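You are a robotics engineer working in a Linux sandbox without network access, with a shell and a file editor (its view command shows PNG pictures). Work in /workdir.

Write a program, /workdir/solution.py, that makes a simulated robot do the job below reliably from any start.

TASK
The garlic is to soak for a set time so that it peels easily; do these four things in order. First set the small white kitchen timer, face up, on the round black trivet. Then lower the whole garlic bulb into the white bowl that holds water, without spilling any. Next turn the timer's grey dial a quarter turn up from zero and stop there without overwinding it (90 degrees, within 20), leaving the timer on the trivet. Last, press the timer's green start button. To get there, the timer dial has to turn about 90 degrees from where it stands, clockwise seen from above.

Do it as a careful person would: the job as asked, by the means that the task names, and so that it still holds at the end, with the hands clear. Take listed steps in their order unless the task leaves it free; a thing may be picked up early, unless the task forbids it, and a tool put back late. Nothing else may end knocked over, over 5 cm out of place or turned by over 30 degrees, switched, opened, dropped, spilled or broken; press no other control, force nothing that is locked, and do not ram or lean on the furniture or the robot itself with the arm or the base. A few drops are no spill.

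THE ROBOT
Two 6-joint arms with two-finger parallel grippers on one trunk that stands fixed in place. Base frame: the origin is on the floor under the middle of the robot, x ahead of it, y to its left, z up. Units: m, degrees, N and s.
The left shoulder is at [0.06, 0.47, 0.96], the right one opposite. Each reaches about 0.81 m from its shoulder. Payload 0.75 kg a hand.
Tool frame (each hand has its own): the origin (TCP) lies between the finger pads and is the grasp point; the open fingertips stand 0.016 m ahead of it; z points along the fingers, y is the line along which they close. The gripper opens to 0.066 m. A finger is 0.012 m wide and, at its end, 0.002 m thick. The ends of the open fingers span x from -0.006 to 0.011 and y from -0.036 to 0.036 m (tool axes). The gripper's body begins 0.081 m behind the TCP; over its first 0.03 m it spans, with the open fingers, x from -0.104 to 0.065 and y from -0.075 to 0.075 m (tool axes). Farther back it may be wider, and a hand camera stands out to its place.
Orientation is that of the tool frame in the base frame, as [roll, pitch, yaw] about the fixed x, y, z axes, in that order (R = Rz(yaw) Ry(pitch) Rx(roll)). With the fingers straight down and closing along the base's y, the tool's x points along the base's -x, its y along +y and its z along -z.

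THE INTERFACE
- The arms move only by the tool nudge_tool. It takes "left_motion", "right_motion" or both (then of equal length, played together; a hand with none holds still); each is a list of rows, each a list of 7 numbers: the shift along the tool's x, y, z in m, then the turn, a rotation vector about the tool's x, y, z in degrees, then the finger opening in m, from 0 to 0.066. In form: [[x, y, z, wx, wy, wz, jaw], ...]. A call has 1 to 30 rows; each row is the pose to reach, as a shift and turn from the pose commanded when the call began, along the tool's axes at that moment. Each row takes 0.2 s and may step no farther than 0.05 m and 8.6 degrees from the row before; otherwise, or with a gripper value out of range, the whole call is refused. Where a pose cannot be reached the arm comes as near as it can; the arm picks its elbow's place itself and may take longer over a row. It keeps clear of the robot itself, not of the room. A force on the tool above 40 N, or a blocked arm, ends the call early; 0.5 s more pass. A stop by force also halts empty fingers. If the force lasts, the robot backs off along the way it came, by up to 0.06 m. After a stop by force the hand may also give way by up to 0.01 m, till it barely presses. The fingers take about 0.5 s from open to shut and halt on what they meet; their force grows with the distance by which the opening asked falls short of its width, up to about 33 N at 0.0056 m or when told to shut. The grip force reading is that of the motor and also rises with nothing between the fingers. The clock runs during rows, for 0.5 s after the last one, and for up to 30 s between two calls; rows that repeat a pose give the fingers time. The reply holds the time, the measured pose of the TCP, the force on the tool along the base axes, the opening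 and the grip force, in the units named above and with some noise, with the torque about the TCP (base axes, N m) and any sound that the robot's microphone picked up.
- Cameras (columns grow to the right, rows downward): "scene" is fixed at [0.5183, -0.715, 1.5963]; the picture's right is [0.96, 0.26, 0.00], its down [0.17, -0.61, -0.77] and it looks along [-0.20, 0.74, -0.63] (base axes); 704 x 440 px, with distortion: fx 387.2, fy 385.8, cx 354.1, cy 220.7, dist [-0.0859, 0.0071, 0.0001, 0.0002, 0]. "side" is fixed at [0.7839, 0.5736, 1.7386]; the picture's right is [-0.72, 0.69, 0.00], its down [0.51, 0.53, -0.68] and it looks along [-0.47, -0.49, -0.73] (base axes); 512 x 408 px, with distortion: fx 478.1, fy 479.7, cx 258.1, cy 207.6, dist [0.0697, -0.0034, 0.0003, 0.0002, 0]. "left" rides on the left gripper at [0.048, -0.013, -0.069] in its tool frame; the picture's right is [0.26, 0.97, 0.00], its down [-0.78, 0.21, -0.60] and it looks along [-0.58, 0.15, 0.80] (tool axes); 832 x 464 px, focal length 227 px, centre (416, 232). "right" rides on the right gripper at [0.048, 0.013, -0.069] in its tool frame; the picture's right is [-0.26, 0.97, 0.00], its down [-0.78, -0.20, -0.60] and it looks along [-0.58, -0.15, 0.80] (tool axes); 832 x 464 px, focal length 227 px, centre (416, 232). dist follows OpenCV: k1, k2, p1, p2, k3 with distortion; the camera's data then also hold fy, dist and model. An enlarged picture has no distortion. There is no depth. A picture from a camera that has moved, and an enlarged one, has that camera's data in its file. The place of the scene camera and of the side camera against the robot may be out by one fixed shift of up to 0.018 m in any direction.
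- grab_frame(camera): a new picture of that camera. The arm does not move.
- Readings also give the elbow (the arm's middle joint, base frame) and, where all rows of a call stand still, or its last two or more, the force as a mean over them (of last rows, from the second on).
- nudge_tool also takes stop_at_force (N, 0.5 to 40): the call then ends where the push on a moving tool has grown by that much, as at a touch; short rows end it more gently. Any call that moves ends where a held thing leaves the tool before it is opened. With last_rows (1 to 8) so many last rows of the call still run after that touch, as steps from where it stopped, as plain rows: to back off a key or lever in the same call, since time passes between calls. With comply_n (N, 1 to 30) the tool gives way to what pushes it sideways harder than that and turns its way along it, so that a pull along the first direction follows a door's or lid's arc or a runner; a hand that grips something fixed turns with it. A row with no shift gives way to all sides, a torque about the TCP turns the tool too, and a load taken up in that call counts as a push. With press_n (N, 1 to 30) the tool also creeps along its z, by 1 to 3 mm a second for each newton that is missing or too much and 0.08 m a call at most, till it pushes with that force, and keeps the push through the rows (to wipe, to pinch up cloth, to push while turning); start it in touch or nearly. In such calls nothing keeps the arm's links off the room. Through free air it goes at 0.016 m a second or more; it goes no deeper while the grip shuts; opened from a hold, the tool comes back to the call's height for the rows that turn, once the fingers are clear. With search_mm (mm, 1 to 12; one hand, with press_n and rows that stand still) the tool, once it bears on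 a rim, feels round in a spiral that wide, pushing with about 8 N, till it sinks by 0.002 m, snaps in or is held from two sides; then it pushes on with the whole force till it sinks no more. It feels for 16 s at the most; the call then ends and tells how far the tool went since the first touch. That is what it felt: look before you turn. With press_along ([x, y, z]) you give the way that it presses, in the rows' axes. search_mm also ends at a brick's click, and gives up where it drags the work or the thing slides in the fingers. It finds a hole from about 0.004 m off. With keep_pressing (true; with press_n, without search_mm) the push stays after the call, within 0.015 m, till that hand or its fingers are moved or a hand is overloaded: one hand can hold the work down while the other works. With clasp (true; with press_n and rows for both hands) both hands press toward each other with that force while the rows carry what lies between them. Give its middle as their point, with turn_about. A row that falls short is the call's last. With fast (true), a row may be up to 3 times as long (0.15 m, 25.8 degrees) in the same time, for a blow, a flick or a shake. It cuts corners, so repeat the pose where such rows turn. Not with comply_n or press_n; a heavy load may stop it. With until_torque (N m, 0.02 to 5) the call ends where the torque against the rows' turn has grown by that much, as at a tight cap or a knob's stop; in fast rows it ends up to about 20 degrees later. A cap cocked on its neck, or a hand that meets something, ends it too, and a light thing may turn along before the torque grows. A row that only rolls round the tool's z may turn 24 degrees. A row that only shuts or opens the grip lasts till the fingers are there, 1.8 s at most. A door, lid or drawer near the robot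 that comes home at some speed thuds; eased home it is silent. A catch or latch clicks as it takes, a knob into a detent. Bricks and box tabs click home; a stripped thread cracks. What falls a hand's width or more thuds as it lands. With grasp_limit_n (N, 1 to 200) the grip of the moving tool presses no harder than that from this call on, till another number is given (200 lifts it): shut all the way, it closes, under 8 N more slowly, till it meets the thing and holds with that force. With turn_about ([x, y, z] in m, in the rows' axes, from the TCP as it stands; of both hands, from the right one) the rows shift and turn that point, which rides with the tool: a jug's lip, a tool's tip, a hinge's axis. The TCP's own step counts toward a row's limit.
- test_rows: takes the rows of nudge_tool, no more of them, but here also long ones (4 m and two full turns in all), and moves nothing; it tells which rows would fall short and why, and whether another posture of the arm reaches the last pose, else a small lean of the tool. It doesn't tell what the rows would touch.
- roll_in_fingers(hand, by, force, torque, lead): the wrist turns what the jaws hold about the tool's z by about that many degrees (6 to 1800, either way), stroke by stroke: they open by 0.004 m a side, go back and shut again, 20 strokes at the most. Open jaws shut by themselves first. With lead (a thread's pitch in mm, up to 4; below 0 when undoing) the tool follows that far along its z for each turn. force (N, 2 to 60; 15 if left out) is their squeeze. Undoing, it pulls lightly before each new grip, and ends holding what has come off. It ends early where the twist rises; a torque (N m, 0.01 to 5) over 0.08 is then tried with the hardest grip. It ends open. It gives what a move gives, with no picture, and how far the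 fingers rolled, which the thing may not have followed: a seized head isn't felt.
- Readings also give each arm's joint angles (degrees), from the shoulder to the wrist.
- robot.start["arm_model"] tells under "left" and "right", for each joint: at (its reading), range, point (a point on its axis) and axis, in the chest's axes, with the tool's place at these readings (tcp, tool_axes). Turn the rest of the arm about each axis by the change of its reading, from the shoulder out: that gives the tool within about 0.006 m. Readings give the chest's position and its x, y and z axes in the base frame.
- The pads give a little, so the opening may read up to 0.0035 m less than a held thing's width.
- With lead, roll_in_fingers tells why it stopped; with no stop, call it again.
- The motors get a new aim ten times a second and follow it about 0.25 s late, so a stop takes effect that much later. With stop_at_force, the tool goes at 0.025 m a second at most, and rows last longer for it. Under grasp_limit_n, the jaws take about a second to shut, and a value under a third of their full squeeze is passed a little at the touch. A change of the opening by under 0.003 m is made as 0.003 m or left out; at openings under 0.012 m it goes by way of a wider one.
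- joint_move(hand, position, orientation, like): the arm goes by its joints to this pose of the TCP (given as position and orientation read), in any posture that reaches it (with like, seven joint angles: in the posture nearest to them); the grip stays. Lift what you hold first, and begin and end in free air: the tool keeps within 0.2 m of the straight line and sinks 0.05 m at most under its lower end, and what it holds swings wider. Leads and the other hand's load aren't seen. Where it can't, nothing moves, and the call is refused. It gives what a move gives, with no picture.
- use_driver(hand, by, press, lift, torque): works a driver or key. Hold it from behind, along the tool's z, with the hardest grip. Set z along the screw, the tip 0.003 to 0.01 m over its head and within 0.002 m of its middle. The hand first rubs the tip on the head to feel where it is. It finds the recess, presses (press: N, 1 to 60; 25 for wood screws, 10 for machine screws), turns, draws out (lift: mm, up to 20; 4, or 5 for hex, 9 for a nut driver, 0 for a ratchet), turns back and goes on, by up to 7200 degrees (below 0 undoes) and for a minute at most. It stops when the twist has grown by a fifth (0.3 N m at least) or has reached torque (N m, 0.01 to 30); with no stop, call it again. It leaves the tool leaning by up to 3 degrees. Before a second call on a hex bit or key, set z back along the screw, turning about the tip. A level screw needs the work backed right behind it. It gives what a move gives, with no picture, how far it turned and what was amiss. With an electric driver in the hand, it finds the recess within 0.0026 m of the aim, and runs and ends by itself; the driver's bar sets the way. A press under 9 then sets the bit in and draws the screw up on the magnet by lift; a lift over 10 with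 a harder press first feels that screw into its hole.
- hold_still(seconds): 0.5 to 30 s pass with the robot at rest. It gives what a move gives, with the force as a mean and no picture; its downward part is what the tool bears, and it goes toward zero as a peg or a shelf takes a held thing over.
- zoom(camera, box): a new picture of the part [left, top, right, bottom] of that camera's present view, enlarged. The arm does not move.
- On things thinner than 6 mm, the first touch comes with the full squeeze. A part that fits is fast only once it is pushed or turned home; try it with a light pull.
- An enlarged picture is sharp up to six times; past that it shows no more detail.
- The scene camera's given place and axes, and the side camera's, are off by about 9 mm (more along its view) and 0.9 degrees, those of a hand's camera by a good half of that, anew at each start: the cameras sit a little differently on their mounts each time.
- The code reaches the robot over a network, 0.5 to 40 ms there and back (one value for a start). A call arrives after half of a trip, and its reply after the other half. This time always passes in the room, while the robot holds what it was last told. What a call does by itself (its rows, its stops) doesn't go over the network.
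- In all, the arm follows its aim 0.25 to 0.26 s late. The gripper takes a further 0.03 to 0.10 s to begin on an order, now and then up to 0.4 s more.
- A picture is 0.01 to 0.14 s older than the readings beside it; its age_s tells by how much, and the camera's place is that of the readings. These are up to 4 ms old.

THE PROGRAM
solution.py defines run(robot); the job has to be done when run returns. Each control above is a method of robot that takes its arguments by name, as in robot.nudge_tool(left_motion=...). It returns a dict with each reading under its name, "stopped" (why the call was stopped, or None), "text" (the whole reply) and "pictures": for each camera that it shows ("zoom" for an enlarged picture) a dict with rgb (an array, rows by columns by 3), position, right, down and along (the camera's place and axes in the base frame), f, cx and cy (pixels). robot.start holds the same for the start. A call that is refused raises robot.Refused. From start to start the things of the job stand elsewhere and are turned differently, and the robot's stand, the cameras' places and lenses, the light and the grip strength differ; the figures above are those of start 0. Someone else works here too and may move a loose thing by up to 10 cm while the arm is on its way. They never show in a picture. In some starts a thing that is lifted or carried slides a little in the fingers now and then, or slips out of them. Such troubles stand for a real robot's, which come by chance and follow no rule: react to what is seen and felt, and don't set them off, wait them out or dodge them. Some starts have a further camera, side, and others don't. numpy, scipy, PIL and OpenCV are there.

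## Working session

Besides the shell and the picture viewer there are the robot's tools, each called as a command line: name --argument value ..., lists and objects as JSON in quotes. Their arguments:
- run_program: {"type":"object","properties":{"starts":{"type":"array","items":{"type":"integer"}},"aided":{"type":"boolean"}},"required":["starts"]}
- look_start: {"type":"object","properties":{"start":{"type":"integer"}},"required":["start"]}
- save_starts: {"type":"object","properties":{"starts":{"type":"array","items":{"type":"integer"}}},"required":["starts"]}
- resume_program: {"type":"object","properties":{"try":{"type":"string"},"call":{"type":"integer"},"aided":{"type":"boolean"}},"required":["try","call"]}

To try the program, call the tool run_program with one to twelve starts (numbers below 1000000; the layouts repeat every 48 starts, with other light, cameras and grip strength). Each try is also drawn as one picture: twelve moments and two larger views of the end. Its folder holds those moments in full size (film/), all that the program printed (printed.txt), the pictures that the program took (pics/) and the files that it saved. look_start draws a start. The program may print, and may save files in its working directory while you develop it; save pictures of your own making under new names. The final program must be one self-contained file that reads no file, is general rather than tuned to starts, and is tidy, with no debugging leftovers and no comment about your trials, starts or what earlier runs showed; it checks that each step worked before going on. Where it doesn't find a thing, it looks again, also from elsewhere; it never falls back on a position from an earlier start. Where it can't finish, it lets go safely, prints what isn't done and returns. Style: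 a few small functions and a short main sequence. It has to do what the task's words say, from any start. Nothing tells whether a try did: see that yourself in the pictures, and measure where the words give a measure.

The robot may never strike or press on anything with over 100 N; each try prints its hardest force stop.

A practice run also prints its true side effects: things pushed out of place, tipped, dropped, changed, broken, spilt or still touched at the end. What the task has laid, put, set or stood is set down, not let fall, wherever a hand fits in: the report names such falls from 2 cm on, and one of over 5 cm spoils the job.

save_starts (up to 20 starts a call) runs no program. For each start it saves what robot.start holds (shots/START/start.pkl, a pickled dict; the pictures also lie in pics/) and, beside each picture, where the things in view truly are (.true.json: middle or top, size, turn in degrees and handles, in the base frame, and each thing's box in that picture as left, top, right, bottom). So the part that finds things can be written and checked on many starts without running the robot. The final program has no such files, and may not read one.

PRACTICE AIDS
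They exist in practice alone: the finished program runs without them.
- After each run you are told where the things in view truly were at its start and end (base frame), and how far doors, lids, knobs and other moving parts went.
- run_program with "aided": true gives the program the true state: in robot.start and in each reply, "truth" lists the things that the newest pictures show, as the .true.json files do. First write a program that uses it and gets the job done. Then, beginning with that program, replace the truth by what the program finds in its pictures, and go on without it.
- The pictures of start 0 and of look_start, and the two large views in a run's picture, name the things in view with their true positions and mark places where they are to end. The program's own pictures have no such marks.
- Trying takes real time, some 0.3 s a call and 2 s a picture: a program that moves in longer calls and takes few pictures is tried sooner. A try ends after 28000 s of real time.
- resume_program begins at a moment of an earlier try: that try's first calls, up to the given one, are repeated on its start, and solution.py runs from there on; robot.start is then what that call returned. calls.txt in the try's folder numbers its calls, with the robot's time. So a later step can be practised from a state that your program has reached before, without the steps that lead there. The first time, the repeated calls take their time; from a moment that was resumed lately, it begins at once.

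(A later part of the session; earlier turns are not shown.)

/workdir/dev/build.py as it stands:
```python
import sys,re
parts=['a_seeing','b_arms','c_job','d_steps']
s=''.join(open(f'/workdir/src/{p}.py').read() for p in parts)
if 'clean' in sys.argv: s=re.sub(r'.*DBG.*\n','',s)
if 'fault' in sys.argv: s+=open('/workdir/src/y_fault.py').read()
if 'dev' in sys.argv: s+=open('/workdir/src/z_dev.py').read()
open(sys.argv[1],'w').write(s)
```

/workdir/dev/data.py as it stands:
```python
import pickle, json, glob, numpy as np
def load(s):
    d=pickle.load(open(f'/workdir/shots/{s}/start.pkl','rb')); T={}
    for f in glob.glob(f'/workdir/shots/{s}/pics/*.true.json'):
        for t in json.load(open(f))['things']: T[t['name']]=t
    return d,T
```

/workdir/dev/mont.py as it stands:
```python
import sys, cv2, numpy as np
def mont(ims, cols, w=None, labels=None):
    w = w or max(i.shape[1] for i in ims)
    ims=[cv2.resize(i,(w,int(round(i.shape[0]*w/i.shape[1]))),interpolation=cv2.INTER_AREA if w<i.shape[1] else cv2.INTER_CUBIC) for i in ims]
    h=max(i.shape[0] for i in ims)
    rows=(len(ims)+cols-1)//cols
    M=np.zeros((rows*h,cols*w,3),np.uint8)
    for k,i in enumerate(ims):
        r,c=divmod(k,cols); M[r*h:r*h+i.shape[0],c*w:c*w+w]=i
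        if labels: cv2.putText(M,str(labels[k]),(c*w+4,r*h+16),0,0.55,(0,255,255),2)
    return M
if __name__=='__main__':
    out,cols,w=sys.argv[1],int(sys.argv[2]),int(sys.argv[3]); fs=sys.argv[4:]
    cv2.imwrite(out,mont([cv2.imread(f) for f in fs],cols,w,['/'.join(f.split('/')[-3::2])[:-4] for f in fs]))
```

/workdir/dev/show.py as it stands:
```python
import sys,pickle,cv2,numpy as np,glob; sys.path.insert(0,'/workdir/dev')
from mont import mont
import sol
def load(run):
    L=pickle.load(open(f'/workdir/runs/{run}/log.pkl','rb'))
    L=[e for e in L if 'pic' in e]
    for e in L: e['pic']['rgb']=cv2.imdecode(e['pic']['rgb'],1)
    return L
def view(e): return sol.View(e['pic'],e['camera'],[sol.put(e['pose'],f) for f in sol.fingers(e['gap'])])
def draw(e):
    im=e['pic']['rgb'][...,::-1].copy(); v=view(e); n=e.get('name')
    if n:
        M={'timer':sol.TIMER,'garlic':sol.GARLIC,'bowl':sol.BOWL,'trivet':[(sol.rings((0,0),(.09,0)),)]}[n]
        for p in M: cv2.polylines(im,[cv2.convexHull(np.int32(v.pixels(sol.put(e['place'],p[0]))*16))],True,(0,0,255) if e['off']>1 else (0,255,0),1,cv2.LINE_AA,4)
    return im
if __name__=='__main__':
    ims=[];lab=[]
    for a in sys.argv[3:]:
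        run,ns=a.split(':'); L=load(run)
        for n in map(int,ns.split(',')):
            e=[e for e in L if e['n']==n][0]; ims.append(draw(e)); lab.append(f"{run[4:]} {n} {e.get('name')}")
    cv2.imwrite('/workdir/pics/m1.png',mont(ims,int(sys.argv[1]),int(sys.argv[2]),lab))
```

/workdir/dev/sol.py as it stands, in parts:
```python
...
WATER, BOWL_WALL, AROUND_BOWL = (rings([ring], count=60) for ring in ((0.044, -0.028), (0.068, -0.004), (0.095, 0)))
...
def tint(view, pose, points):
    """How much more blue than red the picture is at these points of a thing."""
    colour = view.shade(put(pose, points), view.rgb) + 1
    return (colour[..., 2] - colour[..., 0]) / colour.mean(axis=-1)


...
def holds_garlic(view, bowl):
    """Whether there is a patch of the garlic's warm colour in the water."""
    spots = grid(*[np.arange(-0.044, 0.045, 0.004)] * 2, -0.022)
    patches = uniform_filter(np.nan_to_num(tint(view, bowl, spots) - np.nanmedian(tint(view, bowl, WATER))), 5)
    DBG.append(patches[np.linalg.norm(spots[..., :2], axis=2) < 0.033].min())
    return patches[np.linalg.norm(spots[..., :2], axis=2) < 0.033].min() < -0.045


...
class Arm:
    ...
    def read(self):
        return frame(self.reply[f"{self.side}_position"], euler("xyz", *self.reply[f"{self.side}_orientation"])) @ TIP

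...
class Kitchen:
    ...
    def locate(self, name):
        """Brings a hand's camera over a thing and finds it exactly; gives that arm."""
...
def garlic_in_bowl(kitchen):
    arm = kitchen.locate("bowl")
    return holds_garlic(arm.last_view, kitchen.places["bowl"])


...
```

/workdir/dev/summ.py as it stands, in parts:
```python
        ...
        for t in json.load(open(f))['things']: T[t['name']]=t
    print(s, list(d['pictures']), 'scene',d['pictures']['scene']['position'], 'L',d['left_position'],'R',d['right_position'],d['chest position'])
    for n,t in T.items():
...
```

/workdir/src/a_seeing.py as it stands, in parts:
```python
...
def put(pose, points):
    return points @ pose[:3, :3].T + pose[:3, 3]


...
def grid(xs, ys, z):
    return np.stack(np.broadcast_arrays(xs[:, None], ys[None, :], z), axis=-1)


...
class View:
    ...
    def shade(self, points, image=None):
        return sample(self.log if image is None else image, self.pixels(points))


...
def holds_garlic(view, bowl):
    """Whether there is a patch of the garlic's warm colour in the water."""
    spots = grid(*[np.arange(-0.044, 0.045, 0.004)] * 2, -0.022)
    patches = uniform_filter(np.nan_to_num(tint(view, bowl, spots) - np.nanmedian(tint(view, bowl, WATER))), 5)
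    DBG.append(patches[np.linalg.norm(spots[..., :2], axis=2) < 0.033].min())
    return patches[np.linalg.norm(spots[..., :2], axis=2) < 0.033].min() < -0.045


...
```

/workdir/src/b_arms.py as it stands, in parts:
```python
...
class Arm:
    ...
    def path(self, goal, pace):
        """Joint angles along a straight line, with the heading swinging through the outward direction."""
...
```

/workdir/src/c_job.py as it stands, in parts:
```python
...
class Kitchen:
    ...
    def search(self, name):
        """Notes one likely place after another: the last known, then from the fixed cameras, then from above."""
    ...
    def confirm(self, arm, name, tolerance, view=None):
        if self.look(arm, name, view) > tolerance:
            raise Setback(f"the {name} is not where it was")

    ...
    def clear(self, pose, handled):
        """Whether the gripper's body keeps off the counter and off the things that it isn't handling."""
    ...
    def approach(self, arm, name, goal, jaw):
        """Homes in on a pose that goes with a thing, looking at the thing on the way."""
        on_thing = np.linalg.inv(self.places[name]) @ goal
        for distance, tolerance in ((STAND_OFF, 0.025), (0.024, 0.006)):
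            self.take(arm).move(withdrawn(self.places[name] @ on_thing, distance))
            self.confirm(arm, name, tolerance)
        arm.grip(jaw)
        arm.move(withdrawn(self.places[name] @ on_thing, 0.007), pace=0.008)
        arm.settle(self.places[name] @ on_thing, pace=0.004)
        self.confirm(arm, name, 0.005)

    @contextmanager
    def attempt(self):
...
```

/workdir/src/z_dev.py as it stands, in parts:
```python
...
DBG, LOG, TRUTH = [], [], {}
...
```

```bash
cd /workdir; python3 dev/sum.py 019 | cut -c1-320; grep -h -B3 -A12 "Setback" runs/019_start26/trace.txt | cut -c1-140; grep -h -B1 "Setback: the timer" runs/019_start*/trace.txt | grep look | cut -c1-120; for s in 9 25 28; do grep -A9 -m1 "grip 0 ->" runs/019_start$s/trace.txt | tail -7| cut -c1-130; grep -A3 click runs/019_start$s/trace.txt | cut -c1-130; done
```

```text
019_start0 Fmax32 D0.5/0.0@-68 g6(r3 ln32) D0.2/0.4@-10 H0.00 g54(l-0 ln28) H-0.15 D-0.1/0.4@-11 g6(r39 ln32) D90.1/89.9@-12 D89.8/89.9@-12 g0(r31 ln36) click1
019_start23 Fmax30 D1.5/0.0@93 [the timer is not where it was.] D-1.5/0.0@102 g6(r-9 ln16) D0.1/1.2@170 H-0.00 g55(l0 ln24) H-0.14 D0.3/1.2@170 g6(r34 ln24) D88.8/90.2@171 D90.4/90.2@170 g0(r-1 ln16) click1
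019_start25 Fmax29 D1.4/0.0@110 g6(r-3 ln48) D-2.9/0.0@180 H-0.00 g54(l-0 ln16) H-0.11 D2.5/0.0@180 g6(r40 ln52) D88.0/88.4@177 D89.0/88.4@177 g1(l1 ln35) click1
019_start26 Fmax32 D0.9/0.0@1 g6(r71 ln16) [ held thing left the tool.] D1.3/1.0@-1 g6(r63 ln16) D3.2/2.1@-19 H-0.00 g54(l-0 ln24) H-0.12 D0.3/2.1@-19 g6(r28 ln20) D86.7/86.0@-23 D85.9/86.0@-23 g0(r15 ln20) click1
019_start27 Fmax28 D1.0/0.0@-0 MISStim18 [the timer is not where it was.] D0.8/0.0@7 g6(r80 ln40) D0.7/1.5@1 H-0.00 g54(l-0 ln16) H-0.13 D-0.4/1.5@-1 g6(r40 ln44) D85.9/86.3@-4 D85.8/86.3@-4 g0(r30 ln40) click1
019_start28 Fmax25 D0.1/0.0@-94 [the timer is not where it was.] D0.2/0.0@-95 g6(r-29 ln40) D1.3/0.9@-8 H-0.05 g55(l15 ln40) H-0.11 D0.3/0.9@-8 g6(r44 ln40) D85.1/85.4@-13 D85.1/85.4@-13 g0(r30 ln40) click1
019_start29 Fmax27 D1.7/0.0@-22 g6(r41 ln20) D2.4/2.1@-9 H0.00 g53(l0 ln20) H-0.14 D0.7/2.1@-9 g6(r38 ln24) D87.5/87.8@-11 D86.4/87.8@-11 g0(r30 ln28) click1
019_start9 Fmax27 D-1.0/0.0@146 g6(r42 ln32) D0.1/0.0@160 H-0.00 g53(l0 ln36) H-0.15 D2.0/0.0@160 g6(r35 ln44) D88.4/88.9@159 D90.2/88.9@158 g0(r-1 ln24) click1
 24 r move [ 446 -326  988] sw71 ln16 err [-2.  -2.   2.3] 0.1 F [ -2.   1. -11.] gap 6.3 s0.464 
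   !! 25 stopped in row 6 (right hand): the held thing left the tool; the commanded  []
 25 r move [ 450 -113  988] sw27 ln16 err [   0.5 -116.6    1.9] 11.5 F [3. 2. 3.] gap 0.0 s0.487 
Setback: stopped in row 6 (right hand): the held thing left the tool; the commanded pose is now the measured one.
 26 r move [ 448 -240 1063] sw50 ln16 err [ 0.1 -1.1  3.7] 0.9 F [ -2.   0. -10.] gap 0.0 s0.521 
 27 r grip 66 -> 65.7 0.0N
 28 r move [ 426 -329 1065] sw0 ln16 err [ 3.2  0.8 -3.2] 0.4 F [15.  6.  9.] gap 65.7 s0.461 
 29 r look timer off 29.5 [ 455 -287  943] tilt 0.3 yaw -1 true-err [ 1.5 -0.8] 0.2 wr [ 1.8 -0.5 -1.1] []
 30 r move [ 422 -302 1067] sw0 ln16 err [ 0.2 -0.8  1.8] 0.3 F [-13.  -8. -10.] gap 65.7 s0.469 
 31 r look timer off 0.1 [ 455 -287  943] tilt 0.3 yaw -1 true-err [ 1.6 -0.8] 0.3 wr [ 1.8 -0.5 -1.1] []
 32 r look timer off 0.2 [ 455 -287  943] tilt 0.3 yaw -1 true-err [ 1.8 -0.7] 0.2 wr [ 1.8 -0.5 -1.2] []
    dial 1.3 {'now': 1.0}
 33 r move [ 425 -144 1088] sw0 ln20 err [-2.6  1.   0.6] 0.2 F [-14. -14. -12.] gap 65.7 s0.536 
 34 r look trivet off 2.8 [ 464 -106  938] tilt 0.0 true-err [3. 1.]  [0.82]
 35 r move [ 441 -305 1010] sw64 ln16 err [0.2 1.1 0.3] 0.8 F [3. 1. 5.] gap 65.7 s0.475 
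 36 r look timer off 1.7 [ 453 -288  941] tilt 0.7 yaw -1 true-err [ 0.4 -1.5] 0.0 wr [ 1.8 -0.5 -1.1] []
 18 r look timer off 62.6 [ 415 -300  944] tilt 0.5 yaw 101 true-err [-5.2  5.1] -3.1 wr [-3.5  2.5 -1.4] []
 18 r look timer off inf [ 419 -291  941] tilt 0.2 yaw 4 true-err [20.9 57.3] -2.6 wr [-0.1  0.9 -5.3] []
 24 r look timer off 61.4 [ 560 -279  940] tilt 0.3 yaw -95 true-err [ 2.  -3.6] -0.6 wr [-2.2 -0.3 -0.6] []
 26 r move [ 539 -153  981] sw37 ln32 err [0.2 0.2 0.5] 0.1 F [23. 10.  3.] gap 5.9 s0.538 
 27 r move [ 539 -153  971] sw37 ln32 err [-1.1 -0.4 -1.9] 0.4 F [ 0. -0.  7.] gap 6.2 s0.532 2
 28 r move [ 539 -153  967] sw37 ln32 err [-0.5  0.3  0.7] 0.2 F [ 8.  3. 15.] gap 6.2 s0.532 2
 29 r move [ 538 -153  968] sw37 ln32 err [0.  0.2 0.1] 0.0 F [-11.  -6.   1.] gap 6.2 s0.532 0
 30 r grip 24 -> 24.0 0.1N
 31 r move [ 532 -171 1036] sw38 ln32 err [-0.5  1.2  3. ] 0.5 F [ 1.  1. -8.] gap 24.0 s0.549 
 32 r grip 66 -> 65.9 0.1N
   !! 108  ['heard: click']
108 r move [ 509 -135  960] sw-3 ln24 err [0.4 0.3 2.5] 0.4 F [-4. -4.  8.] gap 0.0 s0.521 1
109 r move [ 509 -135  959] sw-3 ln24 err [0.4 0.3 3.3] 0.4 F [-0. -0. 13.] gap 0.0 s0.521 3
110 r move [ 497 -144 1034] sw-3 ln24 err [-0.9  0.8 -1.3] 0.4 F [ 1.  1. -8.] gap 0.0 s0.540 
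 28 r move [484 -22 982] sw42 ln48 err [-0.3 -0.4 -2.5] 0.4 F [8. 3. 8.] gap 6.3 s0.531 
 29 r move [484 -22 972] sw42 ln48 err [ 0.3 -0.2  6.6] 0.6 F [11.  4. 17.] gap 6.3 s0.529 2
 30 r move [484 -23 979] sw42 ln49 err [-0.2 -0.   0.2] 0.2 F [-0. -2.  6.] gap 6.3 s0.529 0
 31 r grip 24 -> 24.3 0.0N
 32 r move [ 483  -51 1041] sw44 ln48 err [ 0.1 -1.5  4.4] 0.7 F [ -3.   0. -10.] gap 24.3 s0.536 
 33 r grip 66 -> 66.0 0.1N
 34 r move [ 429  -77 1074] sw0 ln28 err [ 1.5  0.1 -2.5] 0.2 F [ -9. -10.  -8.] gap 66.0 s0.533 
   !! 108  ['heard: click']
108 l move [448   5 960] sw1 ln36 err [-0.2  0.3  0.5] 0.6 F [ 3. -4. 11.] gap 0.6 s0.523 1
109 l move [448   5 959] sw1 ln36 err [-0.   0.5  1.2] 0.3 F [ 7. -8. 14.] gap 0.6 s0.523 3
110 l move [ 434   22 1028] sw1 ln36 err [-3.9  1.9 -7.1] 1.4 F [ 1.  0. -9.] gap 0.6 s0.528 
 42 r move [ 522 -115  982] sw42 ln40 err [ 1.5 -0.1  1.4] 0.3 F [4. 1. 6.] gap 6.1 s0.526 
 43 r move [ 522 -115  972] sw42 ln40 err [ 0.9 -0.   1.2] 0.2 F [14.  3. 15.] gap 6.1 s0.523 2
 44 r move [ 523 -115  973] sw42 ln40 err [0.  0.4 0. ] 0.3 F [-7. -4.  2.] gap 6.1 s0.522 0
 45 r grip 24 -> 24.1 0.1N
 46 r move [ 519 -138 1039] sw44 ln40 err [-2.2  1.6  2.9] 0.3 F [-2. -0. -9.] gap 24.1 s0.535 
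 47 r grip 66 -> 65.9 0.0N
 48 r move [ 490 -145 1074] sw0 ln28 err [ 0.3 -0.   0.4] 0.1 F [-14. -11. -10.] gap 65.9 s0.538 
   !! 122  ['heard: click']
122 r move [ 557 -133  968] sw30 ln40 err [0.2 0.1 1.6] 0.1 F [5. 0. 9.] gap 0.0 s0.518 1
123 r move [ 557 -133  967] sw30 ln40 err [0.4 0.1 2.2] 0.5 F [-1. -0.  9.] gap 0.0 s0.516 3
124 r move [ 547 -155 1035] sw31 ln41 err [-1.1  0.1 -2.7] 0.5 F [-3.  0. -9.] gap 0.0 s0.524 
```

```bash
cd /workdir; grep -B2 holds runs/019_start28/trace.txt | cut -c1-150; cat > dev/t25.py <<'E'
import sys; sys.path.insert(0,'dev')
from show import *; from sol import *
sol.DBG=[]; ims=[]
for run in sys.argv[1:]:
  for e in load(run):
    if e.get('name')=='bowl' and e['gap']>.06 and e['off']<1:
        v=view(e); pts=put(e['place'],grid(np.arange(-.08,.08,.0005),np.arange(-.08,.08,.0005),-.022)); sol.DBG.clear(); holds_garlic(v,e['place'])
        im=np.nan_to_num(v.shade(pts,v.rgb)).astype(np.uint8)[...,::-1].copy(); cv2.putText(im,f"{run[9:]} {e['n']} {sol.DBG[0]:.3f}",(2,310),0,.6,(0,0,255),2); ims.append(im)
while len(ims)%4: ims.append(ims[0]*0)
cv2.imwrite('pics/m1.png',np.vstack([np.hstack(ims[i:i+4]) for i in range(0,len(ims),4)]))
E
python3 dev/t25.py 019_start28 019_start25
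```

```text
 54 l move [ 452  265 1126] sw0 ln20 err [ 0.5 -0.9 -0.4] 0.5 F [-12.   7.  -9.] gap 66.1 s0.516 
 55 l look bowl off 0.4 [496 242 989] tilt 0.1 true-err [-1.8 -3.4] wr [-1.5  2.7 -0.5] [[1.0, 1.0]]
    holds False [-0.04500000178813934]
--
 78 l move [ 453  266 1126] sw0 ln20 err [-0.6 -2.1 -2.5] 0.3 F [ 3. -3. -9.] gap 65.9 s0.514 
 79 l look bowl off 1.9 [496 242 989] tilt 0.1 true-err [-2.3 -3.3] wr [-1.5  2.7 -0.5] [[1.0, 1.0]]
    holds True [-0.1120000034570694]
```

View /workdir/pics/m1.png

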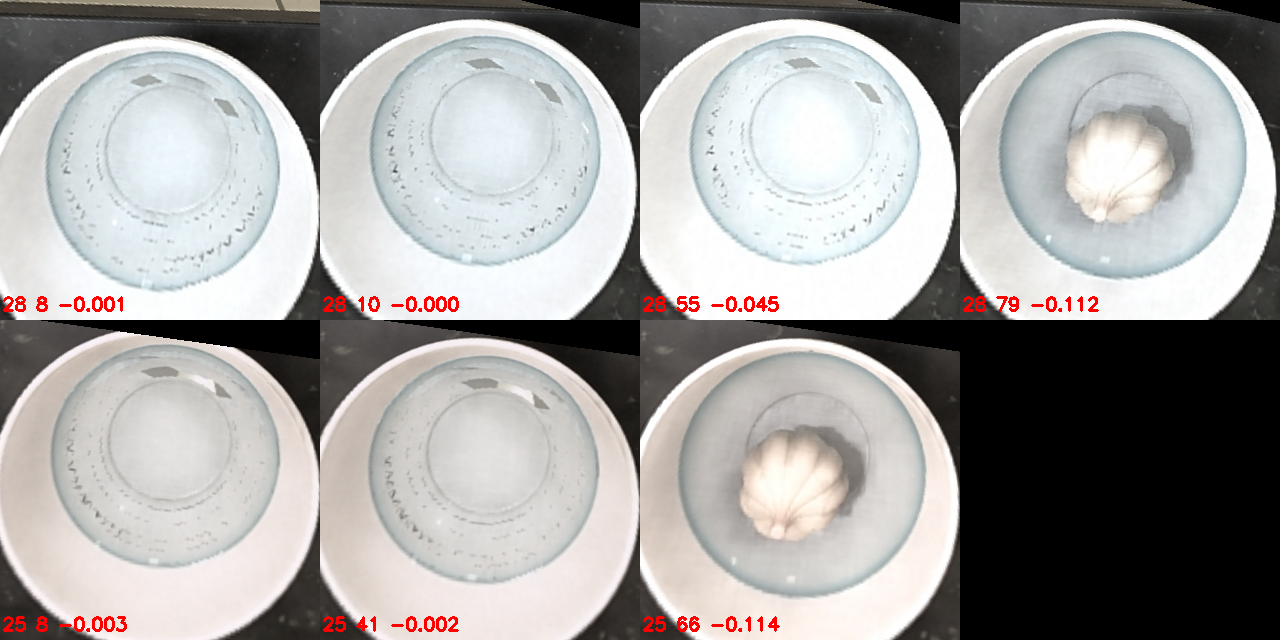

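```bash
cd /workdir; python3 - <<'E'
def sub(f,a,b,c=1):
    s=open(f).read(); assert a in s,(f,a); open(f,'w').write(s.replace(a,b) if c==0 else s.replace(a,b,c))
A,B,C,D=[f'src/{p}.py' for p in ('a_seeing','b_arms','c_job','d_steps')]
sub(A,'''    """Whether there is a patch of the garlic's warm colour in the water."""
    spots = grid(*[np.arange(-0.044, 0.045, 0.004)] * 2, -0.022)
    patches = uniform_filter(np.nan_to_num(tint(view, bowl, spots) - np.nanmedian(tint(view, bowl, WATER))), 5)
    DBG.append(patches[np.linalg.norm(spots[..., :2], axis=2) < 0.033].min())
    return patches[np.linalg.norm(spots[..., :2], axis=2) < 0.033].min() < -0.045
''','''    """Whether there is a patch of the garlic's warm colour in the water. Overexposed blue doesn't count as warm."""
    spots = grid(*[np.arange(-0.044, 0.045, 0.004)] * 2, -0.022)
    warmth = np.nan_to_num(np.nanmedian(tint(view, bowl, WATER)) - tint(view, bowl, spots))
    patches = uniform_filter(warmth * (view.shade(put(bowl, spots), view.rgb)[..., 2] < 248), 5)
    DBG.append(patches[np.linalg.norm(spots[..., :2], axis=2) < 0.033].max())
    return patches[np.linalg.norm(spots[..., :2], axis=2) < 0.033].max() > 0.045
''')
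sub(D,'''    arm = kitchen.locate("bowl")
    return holds_garlic(''','''    """Whether the garlic has gone from the counter and shows in the water."""
    arm = kitchen.locate("bowl")
    return "garlic" not in kitchen.places and holds_garlic(''')
E
python3 dev/build.py dev/sol.py; sed -i 's/01\[567\]/01[56789]/' dev/t23.py; python3 dev/t23.py 2>&1 | grep -v -i warn | tail -1; python3 dev/show.py 2 700 019_start27:18,20; grep -B3 -A5 "^ 18 " runs/019_start27/trace.txt | cut -c1-140
```

```text
[] {True: (29, np.float32(0.103326224), np.float32(0.15296416)), False: (75, np.float32(-0.0026406995), np.float32(0.011359724))}
 15 r move [ 408 -323 1005] sw66 ln44 err [-0.3  3.1  0.2] 1.0 F [-14.   2.  -4.] gap 65.9 s0.396 
 16 r look timer off 6.2 [ 419 -291  941] tilt 0.2 yaw 4 true-err [-0.1  0.3] -0.6 wr [-0.1  0.9 -5.3] []
 17 r move [ 406 -310  972] sw68 ln44 err [ 0.5 -0.7  1.4] 0.4 F [ 1. -1.  5.] gap 65.9 s0.393 
 18 r look timer off inf [ 419 -291  941] tilt 0.2 yaw 4 true-err [20.9 57.3] -2.6 wr [-0.1  0.9 -5.3] []
Setback: the timer is not where it was.
 19 r move [ 409 -337 1038] sw72 ln44 err [ 0.8 -1.5  1.6] 0.6 F [ 1.  1. -9.] gap 65.9 s0.427 
 20 r move [ 387 -307 1065] sw0 ln16 err [ 1.3  0.9 -1.8] 0.5 F [-11.  -7. -10.] gap 65.9 s0.437 
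 21 r look timer off 76.8 [ 391 -363  943] tilt 0.4 yaw 7 true-err [-0.5  1.3] -0.6 wr [-0.   1.  -5.4] []
 22 r move [ 358 -374 1067] sw0 ln16 err [-0.5 -1.5  0.2] 0.3 F [12.  6.  5.] gap 65.9 s0.403 Traceback (most recent call last):
  File "/workdir/dev/show.py", line 21, in <module>
    e=[e for e in L if e['n']==n][0]; ims.append(draw(e)); lab.append(f"{run[4:]} {n} {e.get('name')}")
                                                 ~~~~^^^
  File "/workdir/dev/show.py", line 13, in draw
    M={'timer':sol.TIMER,'garlic':sol.GARLIC,'bowl':sol.BOWL,'trivet':[(sol.rings((0,0),(.09,0)),)]}[n]
                                                                        ~~~~~~~~~^^^^^^^^^^^^^^^
  File "/workdir/dev/sol.py", line 64, in rings
    for r, z in profile])
        ^^^^
TypeError: cannot unpack non-iterable int object
```

```bash
cd /workdir; sed -i 's/sol.rings((0,0),(.09,0))/sol.rings([(.09,0)])/' dev/show.py; python3 dev/build.py solution.py dev
```

```text
(no output)
```

run_program --starts '[30,31,32,34,35,53,58,81]' --aided true

```text
start 30: the program ran to its end; ended at 148 s after 108 calls; force stops 0; side effects: none; picture: runs/020_start30/film.png
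truly, at the start (base frame, m): kitchen timer middle [0.433, -0.286, 0.931], turned 38.0 degrees; trivet middle [0.49, 0.02, 0.929], turned -90.0 degrees; garlic bulb middle [0.526, 0.183, 0.946], turned 87.0 degrees; cereal bowl middle [0.404, 0.33, 0.954], turned 53.0 degrees; timer dial middle [0.433, -0.309, 0.948], turned to 0.0 degrees (shut 0.0, open 300.0); timer start button middle [0.462, -0.289, 0.945], slid to -0.0 (shut 0.0, open 0.002)
truly, at the end (base frame, m): kitchen timer middle [0.48, 0.011, 0.949], turned -2.0 degrees; trivet middle [0.492, 0.021, 0.929], turned -92.0 degrees; garlic bulb middle [0.41, 0.327, 0.963], turned 98.0 degrees; cereal bowl middle [0.404, 0.33, 0.954], turned 53.0 degrees; timer dial middle [0.466, -0.006, 0.966], turned to 87.5 degrees (shut 0.0, open 300.0); timer start button middle [0.5, -0.01, 0.963], slid to -0.0 (shut 0.0, open 0.002); sunflower oil bottle middle [0.655, 0.42, 1.056], turned -120.0 degrees; kitchen scale tare button middle [0.619, -0.595, 0.939], slid to -0.0 (shut 0.0, open 0.002)
truly, parts that move: timer dial turns from 0 (shut) to 300 (open) degrees: 0 at the start, 0 to 87.5 on the way, 87.5 at the end; timer start button slides from 0 (shut) to 2 (open) mm: -0 at the start, -0 to 2.5 on the way, -0 at the end; kitchen scale tare button slides from 0 (shut) to 2 (open) mm: -0 at the start, -0 to -0 on the way, -0 at the end

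start 31: the program ran to its end; ended at 153 s after 115 calls; force stops 0; side effects: none; picture: runs/020_start31/film.png
truly, at the start (base frame, m): kitchen timer middle [0.513, -0.257, 0.931], turned 0.0 degrees; trivet middle [0.518, -0.028, 0.929], turned 5.0 degrees; garlic bulb middle [0.538, 0.134, 0.946], turned 149.0 degrees; cereal bowl middle [0.524, 0.281, 0.954], turned 7.0 degrees; timer dial middle [0.499, -0.275, 0.948], turned to 0.0 degrees (shut 0.0, open 300.0); timer start button middle [0.534, -0.277, 0.945], slid to -0.0 (shut 0.0, open 0.002); lid middle [0.705, 0.37, 1.187], turned -120.0 degrees; jar lid middle [0.705, 0.525, 1.02], turned -130.0 degrees; sunflower oil bottle middle [0.705, 0.37, 1.056], turned -120.0 degrees
truly, at the end (base frame, m): kitchen timer middle [0.507, -0.041, 0.949], turned -8.0 degrees; trivet middle [0.517, -0.029, 0.929], turned 4.0 degrees; garlic bulb middle [0.53, 0.278, 0.964], turned 177.0 degrees; cereal bowl middle [0.524, 0.281, 0.954], turned 7.0 degrees; timer dial middle [0.491, -0.057, 0.966], turned to 82.5 degrees (shut 0.0, open 300.0); timer start button middle [0.525, -0.064, 0.963], slid to -0.0 (shut 0.0, open 0.002); lid middle [0.705, 0.37, 1.187], turned -120.0 degrees; jar lid middle [0.705, 0.525, 1.02], turned -130.0 degrees; sunflower oil bottle middle [0.705, 0.37, 1.056], turned -120.0 degrees
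truly, parts that move: timer dial turns from 0 (shut) to 300 (open) degrees: 0 at the start, 0 to 82.5 on the way, 82.5 at the end; timer start button slides from 0 (shut) to 2 (open) mm: -0 at the start, -0 to 2.5 on the way, -0 at the end; kitchen scale tare button slides from 0 (shut) to 2 (open) mm: -0 at the start, -0 to -0 on the way, -0 at the end

start 32: the program ran to its end; ended at 176 s after 129 calls; force stops 0; side effects: none; picture: runs/020_start32/film.png
truly, at the start (base frame, m): kitchen timer middle [0.565, -0.341, 0.931], turned -116.0 degrees; trivet middle [0.54, -0.03, 0.929], turned -90.0 degrees; garlic bulb middle [0.438, 0.112, 0.946], turned 24.0 degrees; cereal bowl middle [0.541, 0.261, 0.954], turned 14.0 degrees; timer dial middle [0.555, -0.321, 0.948], turned to 0.0 degrees (shut 0.0, open 300.0); timer start button middle [0.538, -0.351, 0.945], slid to -0.0 (shut 0.0, open 0.002); lid middle [0.705, 0.37, 1.187], turned -120.0 degrees; jar lid middle [0.705, 0.525, 1.02], turned -130.0 degrees; sunflower oil bottle middle [0.705, 0.37, 1.056], turned -120.0 degrees
truly, at the end (base frame, m): kitchen timer middle [0.529, -0.044, 0.949], turned -12.0 degrees; trivet middle [0.538, -0.032, 0.929], turned -91.0 degrees; garlic bulb middle [0.552, 0.259, 0.963], turned 46.0 degrees; cereal bowl middle [0.541, 0.262, 0.954], turned 15.0 degrees; timer dial middle [0.511, -0.059, 0.966], turned to 90.1 degrees (shut 0.0, open 300.0); timer start button middle [0.545, -0.068, 0.963], slid to -0.0 (shut 0.0, open 0.002); lid middle [0.705, 0.37, 1.187], turned -120.0 degrees; jar lid middle [0.705, 0.525, 1.02], turned -130.0 degrees
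truly, parts that move: timer dial turns from 0 (shut) to 300 (open) degrees: 0 at the start, 0 to 90.1 on the way, 90.1 at the end; timer start button slides from 0 (shut) to 2 (open) mm: -0 at the start, -0 to 2.5 on the way, -0 at the end; kitchen scale tare button slides from 0 (shut) to 2 (open) mm: -0 at the start, -0 to -0 on the way, -0 at the end; left pan cupboard door turns from 0 (shut) to 108 (open) degrees: 0 at the start, 0 to 0 on the way, 0 at the end
Setback: the timer is not where it was.

start 34: the program ran to its end; ended at 172 s after 135 calls; force stops 0; side effects: none; picture: runs/020_start34/film.png
truly, at the start (base frame, m): kitchen timer middle [0.513, -0.28, 0.931], turned -170.0 degrees; trivet middle [0.49, -0.03, 0.929], turned -90.0 degrees; garlic bulb middle [0.453, 0.165, 0.946], turned 11.0 degrees; cereal bowl middle [0.479, 0.323, 0.954], turned -99.0 degrees; timer dial middle [0.524, -0.26, 0.948], turned to 0.0 degrees (shut 0.0, open 300.0); timer start button middle [0.489, -0.264, 0.945], slid to -0.0 (shut 0.0, open 0.002); lid middle [0.655, 0.37, 1.187], turned -120.0 degrees; jar lid middle [0.655, 0.525, 1.02], turned -130.0 degrees; sunflower oil bottle middle [0.655, 0.37, 1.056], turned -120.0 degrees; garlic paste jar middle [0.655, 0.525, 0.971], turned -130.0 degrees; kitchen scale tare button middle [0.619, -0.645, 0.939], slid to -0.0 (shut 0.0, open 0.002)
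truly, at the end (base frame, m): kitchen timer middle [0.472, -0.038, 0.949], turned 176.0 degrees; trivet middle [0.489, -0.031, 0.929], turned -91.0 degrees; garlic bulb middle [0.485, 0.324, 0.963], turned 30.0 degrees; cereal bowl middle [0.479, 0.323, 0.954], turned -99.0 degrees; timer dial middle [0.488, -0.021, 0.966], turned to 86.3 degrees (shut 0.0, open 300.0); timer start button middle [0.453, -0.016, 0.963], slid to -0.0 (shut 0.0, open 0.002); lid middle [0.655, 0.37, 1.187], turned -120.0 degrees; jar lid middle [0.655, 0.525, 1.02], turned -130.0 degrees; sunflower oil bottle middle [0.655, 0.37, 1.056], turned -120.0 degrees; garlic paste jar middle [0.655, 0.525, 0.971], turned -130.0 degrees; kitchen scale tare button middle [0.619, -0.645, 0.939], slid to -0.0 (shut 0.0, open 0.002)
truly, parts that move: timer dial turns from 0 (shut) to 300 (open) degrees: 0 at the start, 0 to 86.3 on the way, 86.3 at the end; timer start button slides from 0 (shut) to 2 (open) mm: -0 at the start, -0 to 2.5 on the way, -0 at the end; kitchen scale tare button slides from 0 (shut) to 2 (open) mm: -0 at the start, -0 to -0 on the way, -0 at the end; top drawer slides from 0 (shut) to 475 (open) mm: 0 at the start, 0 to 0 on the way, 0 at the end
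Setback: the timer is not where it was.

start 35: the program ran to its end; ended at 174 s after 129 calls; force stops 0; side effects: none; picture: runs/020_start35/film.png
truly, at the start (base frame, m): kitchen timer middle [0.443, -0.276, 0.931], turned 51.0 degrees; trivet middle [0.466, -0.088, 0.929], turned 100.0 degrees; garlic bulb middle [0.381, 0.068, 0.946], turned -156.0 degrees; cereal bowl middle [0.48, 0.231, 0.954], turned 94.0 degrees; timer dial middle [0.448, -0.298, 0.948], turned to 0.0 degrees (shut 0.0, open 300.0); timer start button middle [0.472, -0.272, 0.945], slid to -0.0 (shut 0.0, open 0.002); lid middle [0.655, 0.32, 1.187], turned -120.0 degrees; jar lid middle [0.655, 0.475, 1.02], turned -130.0 degrees; sunflower oil bottle middle [0.655, 0.32, 1.056], turned -120.0 degrees; garlic paste jar middle [0.655, 0.475, 0.971], turned -130.0 degrees
truly, at the end (base frame, m): kitchen timer middle [0.467, -0.089, 0.949], turned -11.0 degrees; trivet middle [0.467, -0.088, 0.929], turned 99.0 degrees; garlic bulb middle [0.487, 0.227, 0.964], turned -134.0 degrees; cereal bowl middle [0.48, 0.231, 0.954], turned 94.0 degrees; timer dial middle [0.45, -0.104, 0.966], turned to 88.6 degrees (shut 0.0, open 300.0); timer start button middle [0.484, -0.113, 0.963], slid to -0.0 (shut 0.0, open 0.002); lid middle [0.655, 0.32, 1.187], turned -120.0 degrees; jar lid middle [0.655, 0.475, 1.02], turned -130.0 degrees; sunflower oil bottle middle [0.655, 0.32, 1.056], turned -120.0 degrees; garlic paste jar middle [0.655, 0.475, 0.971], turned -130.0 degrees
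truly, parts that move: timer dial turns from 0 (shut) to 300 (open) degrees: 0 at the start, 0 to 88.6 on the way, 88.6 at the end; timer start button slides from 0 (shut) to 2 (open) mm: -0 at the start, -0 to 2.5 on the way, -0 at the end; kitchen scale tare button slides from 0 (shut) to 2 (open) mm: -0 at the start, -0 to -0 on the way, -0 at the end
Setback: stopped in row 7 (right hand): the held thing left the tool; the commanded pose is now the measured o

start 53: the program ran to its end; ended at 257 s after 205 calls; force stops 0; side effects: none; picture: runs/020_start53/film.png
truly, at the start (base frame, m): kitchen timer middle [0.643, -0.289, 0.931], turned -114.0 degrees; trivet middle [0.64, -0.13, 0.929], turned -90.0 degrees; garlic bulb middle [0.533, 0.014, 0.946], turned 58.0 degrees; cereal bowl middle [0.566, 0.231, 0.954], turned -178.0 degrees; timer dial middle [0.632, -0.269, 0.948], turned to 0.0 degrees (shut 0.0, open 300.0); timer start button middle [0.616, -0.3, 0.945], slid to -0.0 (shut 0.0, open 0.002)
truly, at the end (base frame, m): kitchen timer middle [0.623, -0.139, 0.949], turned -20.0 degrees; trivet middle [0.637, -0.132, 0.929], turned -90.0 degrees; garlic bulb middle [0.577, 0.225, 0.964], turned 63.0 degrees; cereal bowl middle [0.566, 0.231, 0.954], turned -178.0 degrees; timer dial middle [0.604, -0.151, 0.966], turned to 89.5 degrees (shut 0.0, open 300.0); timer start button middle [0.636, -0.165, 0.963], slid to -0.0 (shut 0.0, open 0.002)
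truly, parts that move: timer dial turns from 0 (shut) to 300 (open) degrees: 0 at the start, 0 to 89.5 on the way, 89.5 at the end; timer start button slides from 0 (shut) to 2 (open) mm: -0 at the start, -0 to 2.5 on the way, -0 at the end
Setback: stopped in row 5 (right hand): the held thing left the tool; the commanded pose is now the measured o
Setback: the garlic is not where it was.
Setback: the garlic is not where it was.
Setback: the garlic is not where it was.
Setback: the garlic is not where it was.

start 58: the program ran to its end; ended at 174 s after 129 calls; force stops 0; side effects: none; picture: runs/020_start58/film.png
truly, at the start (base frame, m): kitchen timer middle [0.598, -0.213, 0.931], turned -82.0 degrees; trivet middle [0.555, 0.0, 0.929], turned -174.0 degrees; garlic bulb middle [0.474, 0.148, 0.946], turned -113.0 degrees; cereal bowl middle [0.566, 0.332, 0.954], turned -100.0 degrees; timer dial middle [0.578, -0.202, 0.948], turned to 0.0 degrees (shut 0.0, open 300.0); timer start button middle [0.581, -0.236, 0.945], slid to -0.0 (shut 0.0, open 0.002)
truly, at the end (base frame, m): kitchen timer middle [0.542, -0.01, 0.949], turned -11.0 degrees; trivet middle [0.556, -0.002, 0.929], turned -174.0 degrees; garlic bulb middle [0.573, 0.326, 0.964], turned -90.0 degrees; cereal bowl middle [0.566, 0.331, 0.954], turned -100.0 degrees; timer dial middle [0.525, -0.025, 0.966], turned to 89.0 degrees (shut 0.0, open 300.0); timer start button middle [0.559, -0.034, 0.963], slid to -0.0 (shut 0.0, open 0.002); lid middle [0.755, 0.42, 1.187], turned -120.0 degrees
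truly, parts that move: timer dial turns from 0 (shut) to 300 (open) degrees: 0 at the start, 0 to 89 on the way, 89 at the end; timer start button slides from 0 (shut) to 2 (open) mm: -0 at the start, -0 to 2.5 on the way, -0 at the end; kitchen scale tare button slides from 0 (shut) to 2 (open) mm: -0 at the start, -0 to -0 on the way, -0 at the end; left pan cupboard door turns from 0 (shut) to 108 (open) degrees: 0 at the start, 0 to 0 on the way, 0 at the end; top drawer slides from 0 (shut) to 475 (open) mm: 0 at the start, 0 to 0 on the way, 0 at the end

start 81: the program ran to its end; ended at 160 s after 116 calls; force stops 0; side effects: none; picture: runs/020_start81/film.png
truly, at the start (base frame, m): kitchen timer middle [0.567, -0.294, 0.931], turned 173.0 degrees; trivet middle [0.54, -0.03, 0.929], turned -90.0 degrees; garlic bulb middle [0.406, 0.165, 0.946], turned -164.0 degrees; cereal bowl middle [0.457, 0.324, 0.954], turned 33.0 degrees; timer dial middle [0.583, -0.278, 0.948], turned to 0.0 degrees (shut 0.0, open 300.0); timer start button middle [0.548, -0.272, 0.945], slid to -0.0 (shut 0.0, open 0.002); lid middle [0.705, 0.37, 1.187], turned -120.0 degrees; jar lid middle [0.705, 0.525, 1.02], turned -130.0 degrees; sunflower oil bottle middle [0.705, 0.37, 1.056], turned -120.0 degrees
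truly, at the end (base frame, m): kitchen timer middle [0.526, -0.043, 0.949], turned 88.0 degrees; trivet middle [0.541, -0.031, 0.929], turned -91.0 degrees; garlic bulb middle [0.464, 0.32, 0.963], turned -143.0 degrees; cereal bowl middle [0.457, 0.324, 0.954], turned 33.0 degrees; timer dial middle [0.544, -0.057, 0.966], turned to 88.2 degrees (shut 0.0, open 300.0); timer start button middle [0.547, -0.022, 0.963], slid to -0.0 (shut 0.0, open 0.002); lid middle [0.705, 0.37, 1.187], turned -120.0 degrees; jar lid middle [0.705, 0.525, 1.02], turned -130.0 degrees; sunflower oil bottle middle [0.705, 0.37, 1.056], turned -120.0 degrees
truly, parts that move: timer dial turns from 0 (shut) to 300 (open) degrees: 0 at the start, 0 to 88.2 on the way, 88.2 at the end; timer start button slides from 0 (shut) to 2 (open) mm: -0 at the start, -0 to 2.5 on the way, -0 at the end; kitchen scale tare button slides from 0 (shut) to 2 (open) mm: -0 at the start, -0 to -0 on the way, -0 at the end; left pan cupboard door turns from 0 (shut) to 108 (open) degrees: 0 at the start, 0 to 0 on the way, 0 at the end; top drawer slides from 0 (shut) to 475 (open) mm: 0 at the start, 0 to 0 on the way, 0 at the end
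```

```bash
cd /workdir; python3 dev/sum.py 020_start53 020_start31 | cut -c1-520; grep -h -B3 "Setback: the garlic" runs/020_start53/trace.txt | cut -c1-190; N=$(grep -h -B1 "Setback: the garlic" runs/020_start53/trace.txt | grep look | awk '{print $1}' | paste -sd,); python3 dev/show.py 2 700 020_start53:$N
```

```text
020_start53 Fmax30 D-0.7/0.0@-116 g6(r-43 ln52) [ held thing left the tool.] D0.2/0.3@-114 g6(r-44 ln52) D-0.8/1.0@-19 MISSgar73 [the garlic is not where it was.] MISSgar87 [the garlic is not where it was.] MISSgar100 [the garlic is not where it was.] MISSgar113 [the garlic is not where it was.] g55(l15 ln52) H0.12 D-1.1/1.0@-19 g6(r40 ln56) D67.8/68.0@-20 g6(r-29 ln56) D90.1/89.5@-20 D89.5/89.5@-20 g0(r30 ln52) click1
020_start31 Fmax27 D0.7/0.0@0 g6(r65 ln48) D-1.3/0.3@-0 g54(l-15 ln20) H0.12 D-1.2/0.3@-0 g6(r46 ln48) D82.7/82.5@-8 D82.9/82.5@-8 g0(r31 ln44) click1
 71 l move [534  12 947] sw-0 ln52 err [ 0.5 -0.8  0.2] 0.4 F [-14.  12.   2.] gap 65.9 s0.495 
 72 l move [536  10 941] sw-0 ln52 err [1. 0. 1.] 0.4 F [-11.   9.   2.] gap 65.9 s0.496 
 73 l look garlic off inf [529  16 948] tilt 0.0 true-err [-3.6  2.1]  [[0.9, 0.59], [0.88, 0.51]]
Setback: the garlic is not where it was.
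--
 85 l move [531   6 937] sw15 ln52 err [ 0.1  1.9 -0.8] 0.6 F [-12.  15.   2.] gap 65.9 s0.504 
 86 l move [531   6 937] sw15 ln52 err [ 0.4 -0.2  0.1] 0.3 F [-13.  14.   1.] gap 65.9 s0.506 
 87 l look garlic off inf [523  10 944] tilt 0.0 true-err [-9.7 -4. ]  [[0.92, 0.6], [0.88, 0.62]]
Setback: the garlic is not where it was.
--
 98 l move [534  12 947] sw-0 ln52 err [ 0.2  0.5 -0.7] 0.4 F [-13.  13.   2.] gap 65.9 s0.495 
 99 l move [536  10 941] sw-0 ln52 err [ 0.5 -0.5 -0.9] 0.3 F [-13.  13.   2.] gap 65.9 s0.496 
100 l look garlic off inf [530  16 948] tilt 0.0 true-err [-3.4  2.2]  [[0.88, 0.49], [0.87, 0.44]]
Setback: the garlic is not where it was.
--
111 l move [536  13 945] sw-16 ln48 err [ 0.9 -0.3  1. ] 0.4 F [-14.  11.   2.] gap 65.9 s0.513 
112 l move [537  11 940] sw-15 ln48 err [-0.1 -0.2 -0.5] 0.6 F [-12.  10.   3.] gap 65.9 s0.514 
113 l look garlic off inf [533  18 947] tilt 0.0 true-err [0.1 3.9]  [[0.88, 0.53], [0.9, 0.52]]
Setback: the garlic is not where it was.
```

View /workdir/pics/m1.png

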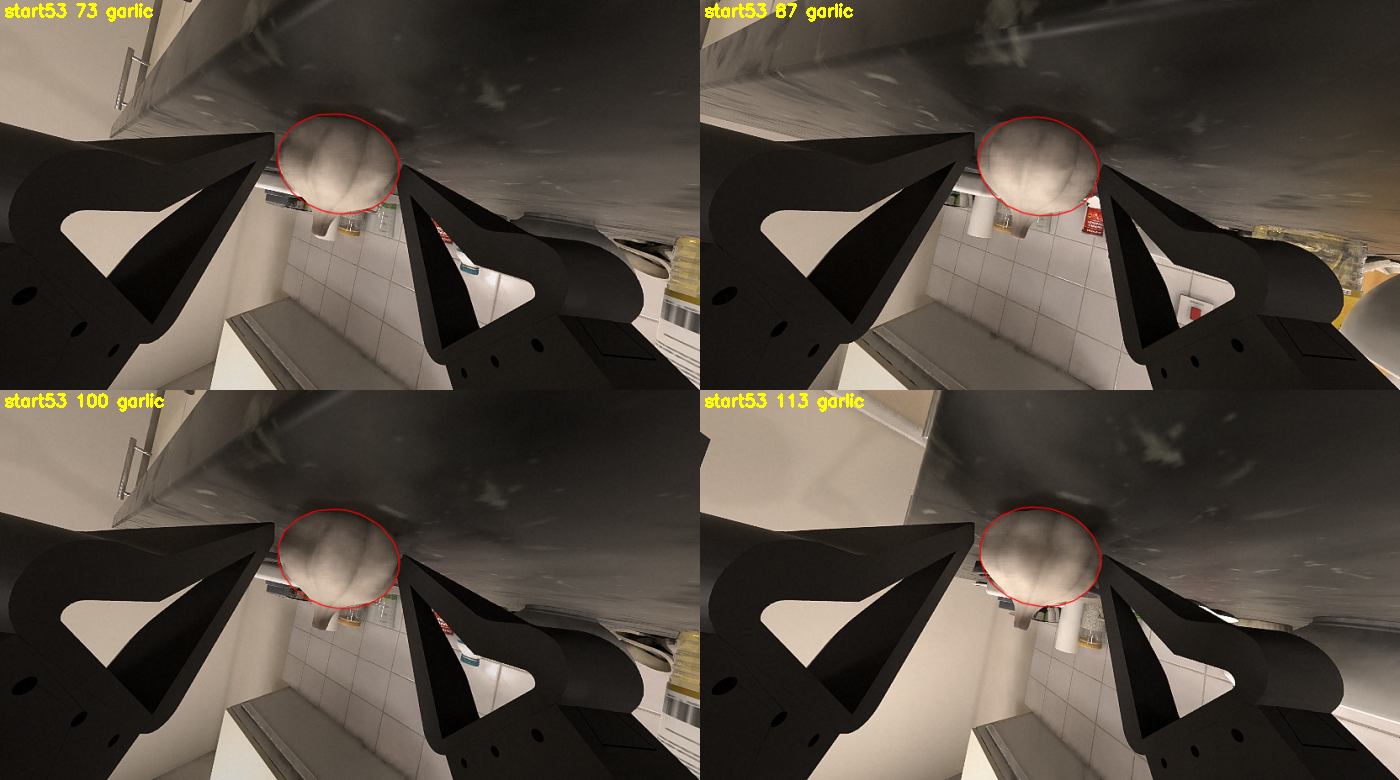

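```bash
cd /workdir; cat > dev/t26.py <<'E'
import re,glob
for f in sorted(glob.glob('runs/0[12][0-9]_*/trace.txt')):
    if f[5:8]<'015': continue
    T=open(f).read().split('\n'); out=[]; ln=0
    for a,b in zip(T,T[1:]):
        m=re.search(r'look garlic off (\S+).*\[\[([\d.]+), ([\d.]+)\]',b)
        if m:
            k=re.search(r'(\d+)\] sw\S+ ln(-?\d+)',a)
            if k: ln=max(ln,int(k[2])); out.append(f"{int(k[1])-900}:{m[3]}")
    if ln>=36: print(f[5:16],ln,*out)
E
python3 dev/t26.py
```

```text
015_start4/ 52 110:0.47 111:0.9 81:0.87 51:0.78
015_start5/ 52 119:0.95 87:0.92 60:0.88
016_start11 40 123:0.5 124:0.95 85:0.95 51:0.93 28:0.9
019_start28 40 123:0.4 86:0.95 54:0.93 32:0.83
019_start9/ 36 127:0.97 87:0.92 53:0.9 30:0.91
020_start53 52 123:0.22 124:0.93 88:0.92 60:0.88 41:0.59 127:0.93 88:0.92 57:0.93 37:0.6 123:0.93 88:0.9 60:0.87 41:0.49 127:0.93 90:0.93 60:0.93 40:0.53 126:0.95 88:0.93 57:0.93 37:0.63
```

```bash
cd /workdir; python3 - <<'E'
def sub(f,a,b,c=1):
    s=open(f).read(); assert a in s,(f,a); open(f,'w').write(s.replace(a,b) if c==0 else s.replace(a,b,c))
A,B,C,D=[f'src/{p}.py' for p in ('a_seeing','b_arms','c_job','d_steps')]
sub(C,'''pace=0.004)
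        self.confirm(arm, name, 0.005)
''','''pace=0.004)
        if name == "timer":  # the garlic's outline is lost in the hand's shadow by now
            self.confirm(arm, name, 0.005)
''')
import sys; sys.path.insert(0,'dev'); import data, numpy as np
R=[];Z=[]
for s in range(36):
    d,T=data.load(s); R.append(np.r_[d['chest position'],np.ravel(d['chest axes']),d['left_position'],d['right_position']]); Z.append([T[n]['centre'] for n in('kitchen timer','trivet','garlic bulb','cereal bowl')])
np.set_printoptions(precision=3,suppress=True,linewidth=200); print(np.min(R,0),np.max(R,0),np.min(Z,0),np.max(Z,0),sep='\n')
print(sum('side' in data.load(s)[0]['pictures'] for s in range(36)))
print(d['arm_model']['left'] if len(str(d['arm_model']['left']))<1500 else str(d['arm_model']['left'])[:1500])
E
```

```text
[-0.    -0.     0.96   1.    -0.     0.     0.     1.     0.     0.     0.     1.     0.26   0.102  1.158  0.224 -0.684  1.158]
[ 0.     0.     0.96   1.     0.     0.     0.     1.     0.     0.     0.     1.     0.305  0.471  1.181  0.307 -0.099  1.181]
[[ 0.335 -0.347  0.931]
 [ 0.327 -0.173  0.929]
 [ 0.323  0.014  0.946]
 [ 0.383  0.231  0.954]]
[[ 0.643 -0.11   0.931]
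 [ 0.64   0.136  0.929]
 [ 0.648  0.326  0.946]
 [ 0.623  0.536  0.954]]
36
{'at': [-0.11, -18.08, 0.0, 86.21, 0.02, 112.32, -0.25], 'range': [[-175.0, 175.0], [-104.0, 70.0], [0.0, 0.0], [2.0, 178.0], [-175.0, 175.0], [-105.0, 126.0], [-175.0, 175.0]], 'point': [[0.06, 0.47, -0.048], [0.06, 0.47, 0.0], [0.06, 0.47, 0.0], [0.0235, 0.4699, 0.3037], [0.2091, 0.4703, 0.3782], [0.3019, 0.4705, 0.4154], [0.3011, 0.4704, 0.3107]], 'axis': [[0.0, 0.0, -1.0], [-0.002, 1.0, 0.0], [0.0, 0.0, 0.0], [-0.002, 1.0, 0.0], [-0.928, -0.0018, -0.3725], [-0.0018, 1.0, -0.0003], [0.0079, 0.0003, 1.0]], 'slides': [False, False, False, False, False, False, False], 'tcp': [0.3004, 0.4704, 0.2157], 'tool_axes': [[-1.0, 0.0017, 0.0071], [0.0017, 1.0, -0.0003], [-0.0071, -0.0003, -1.0]]}
```

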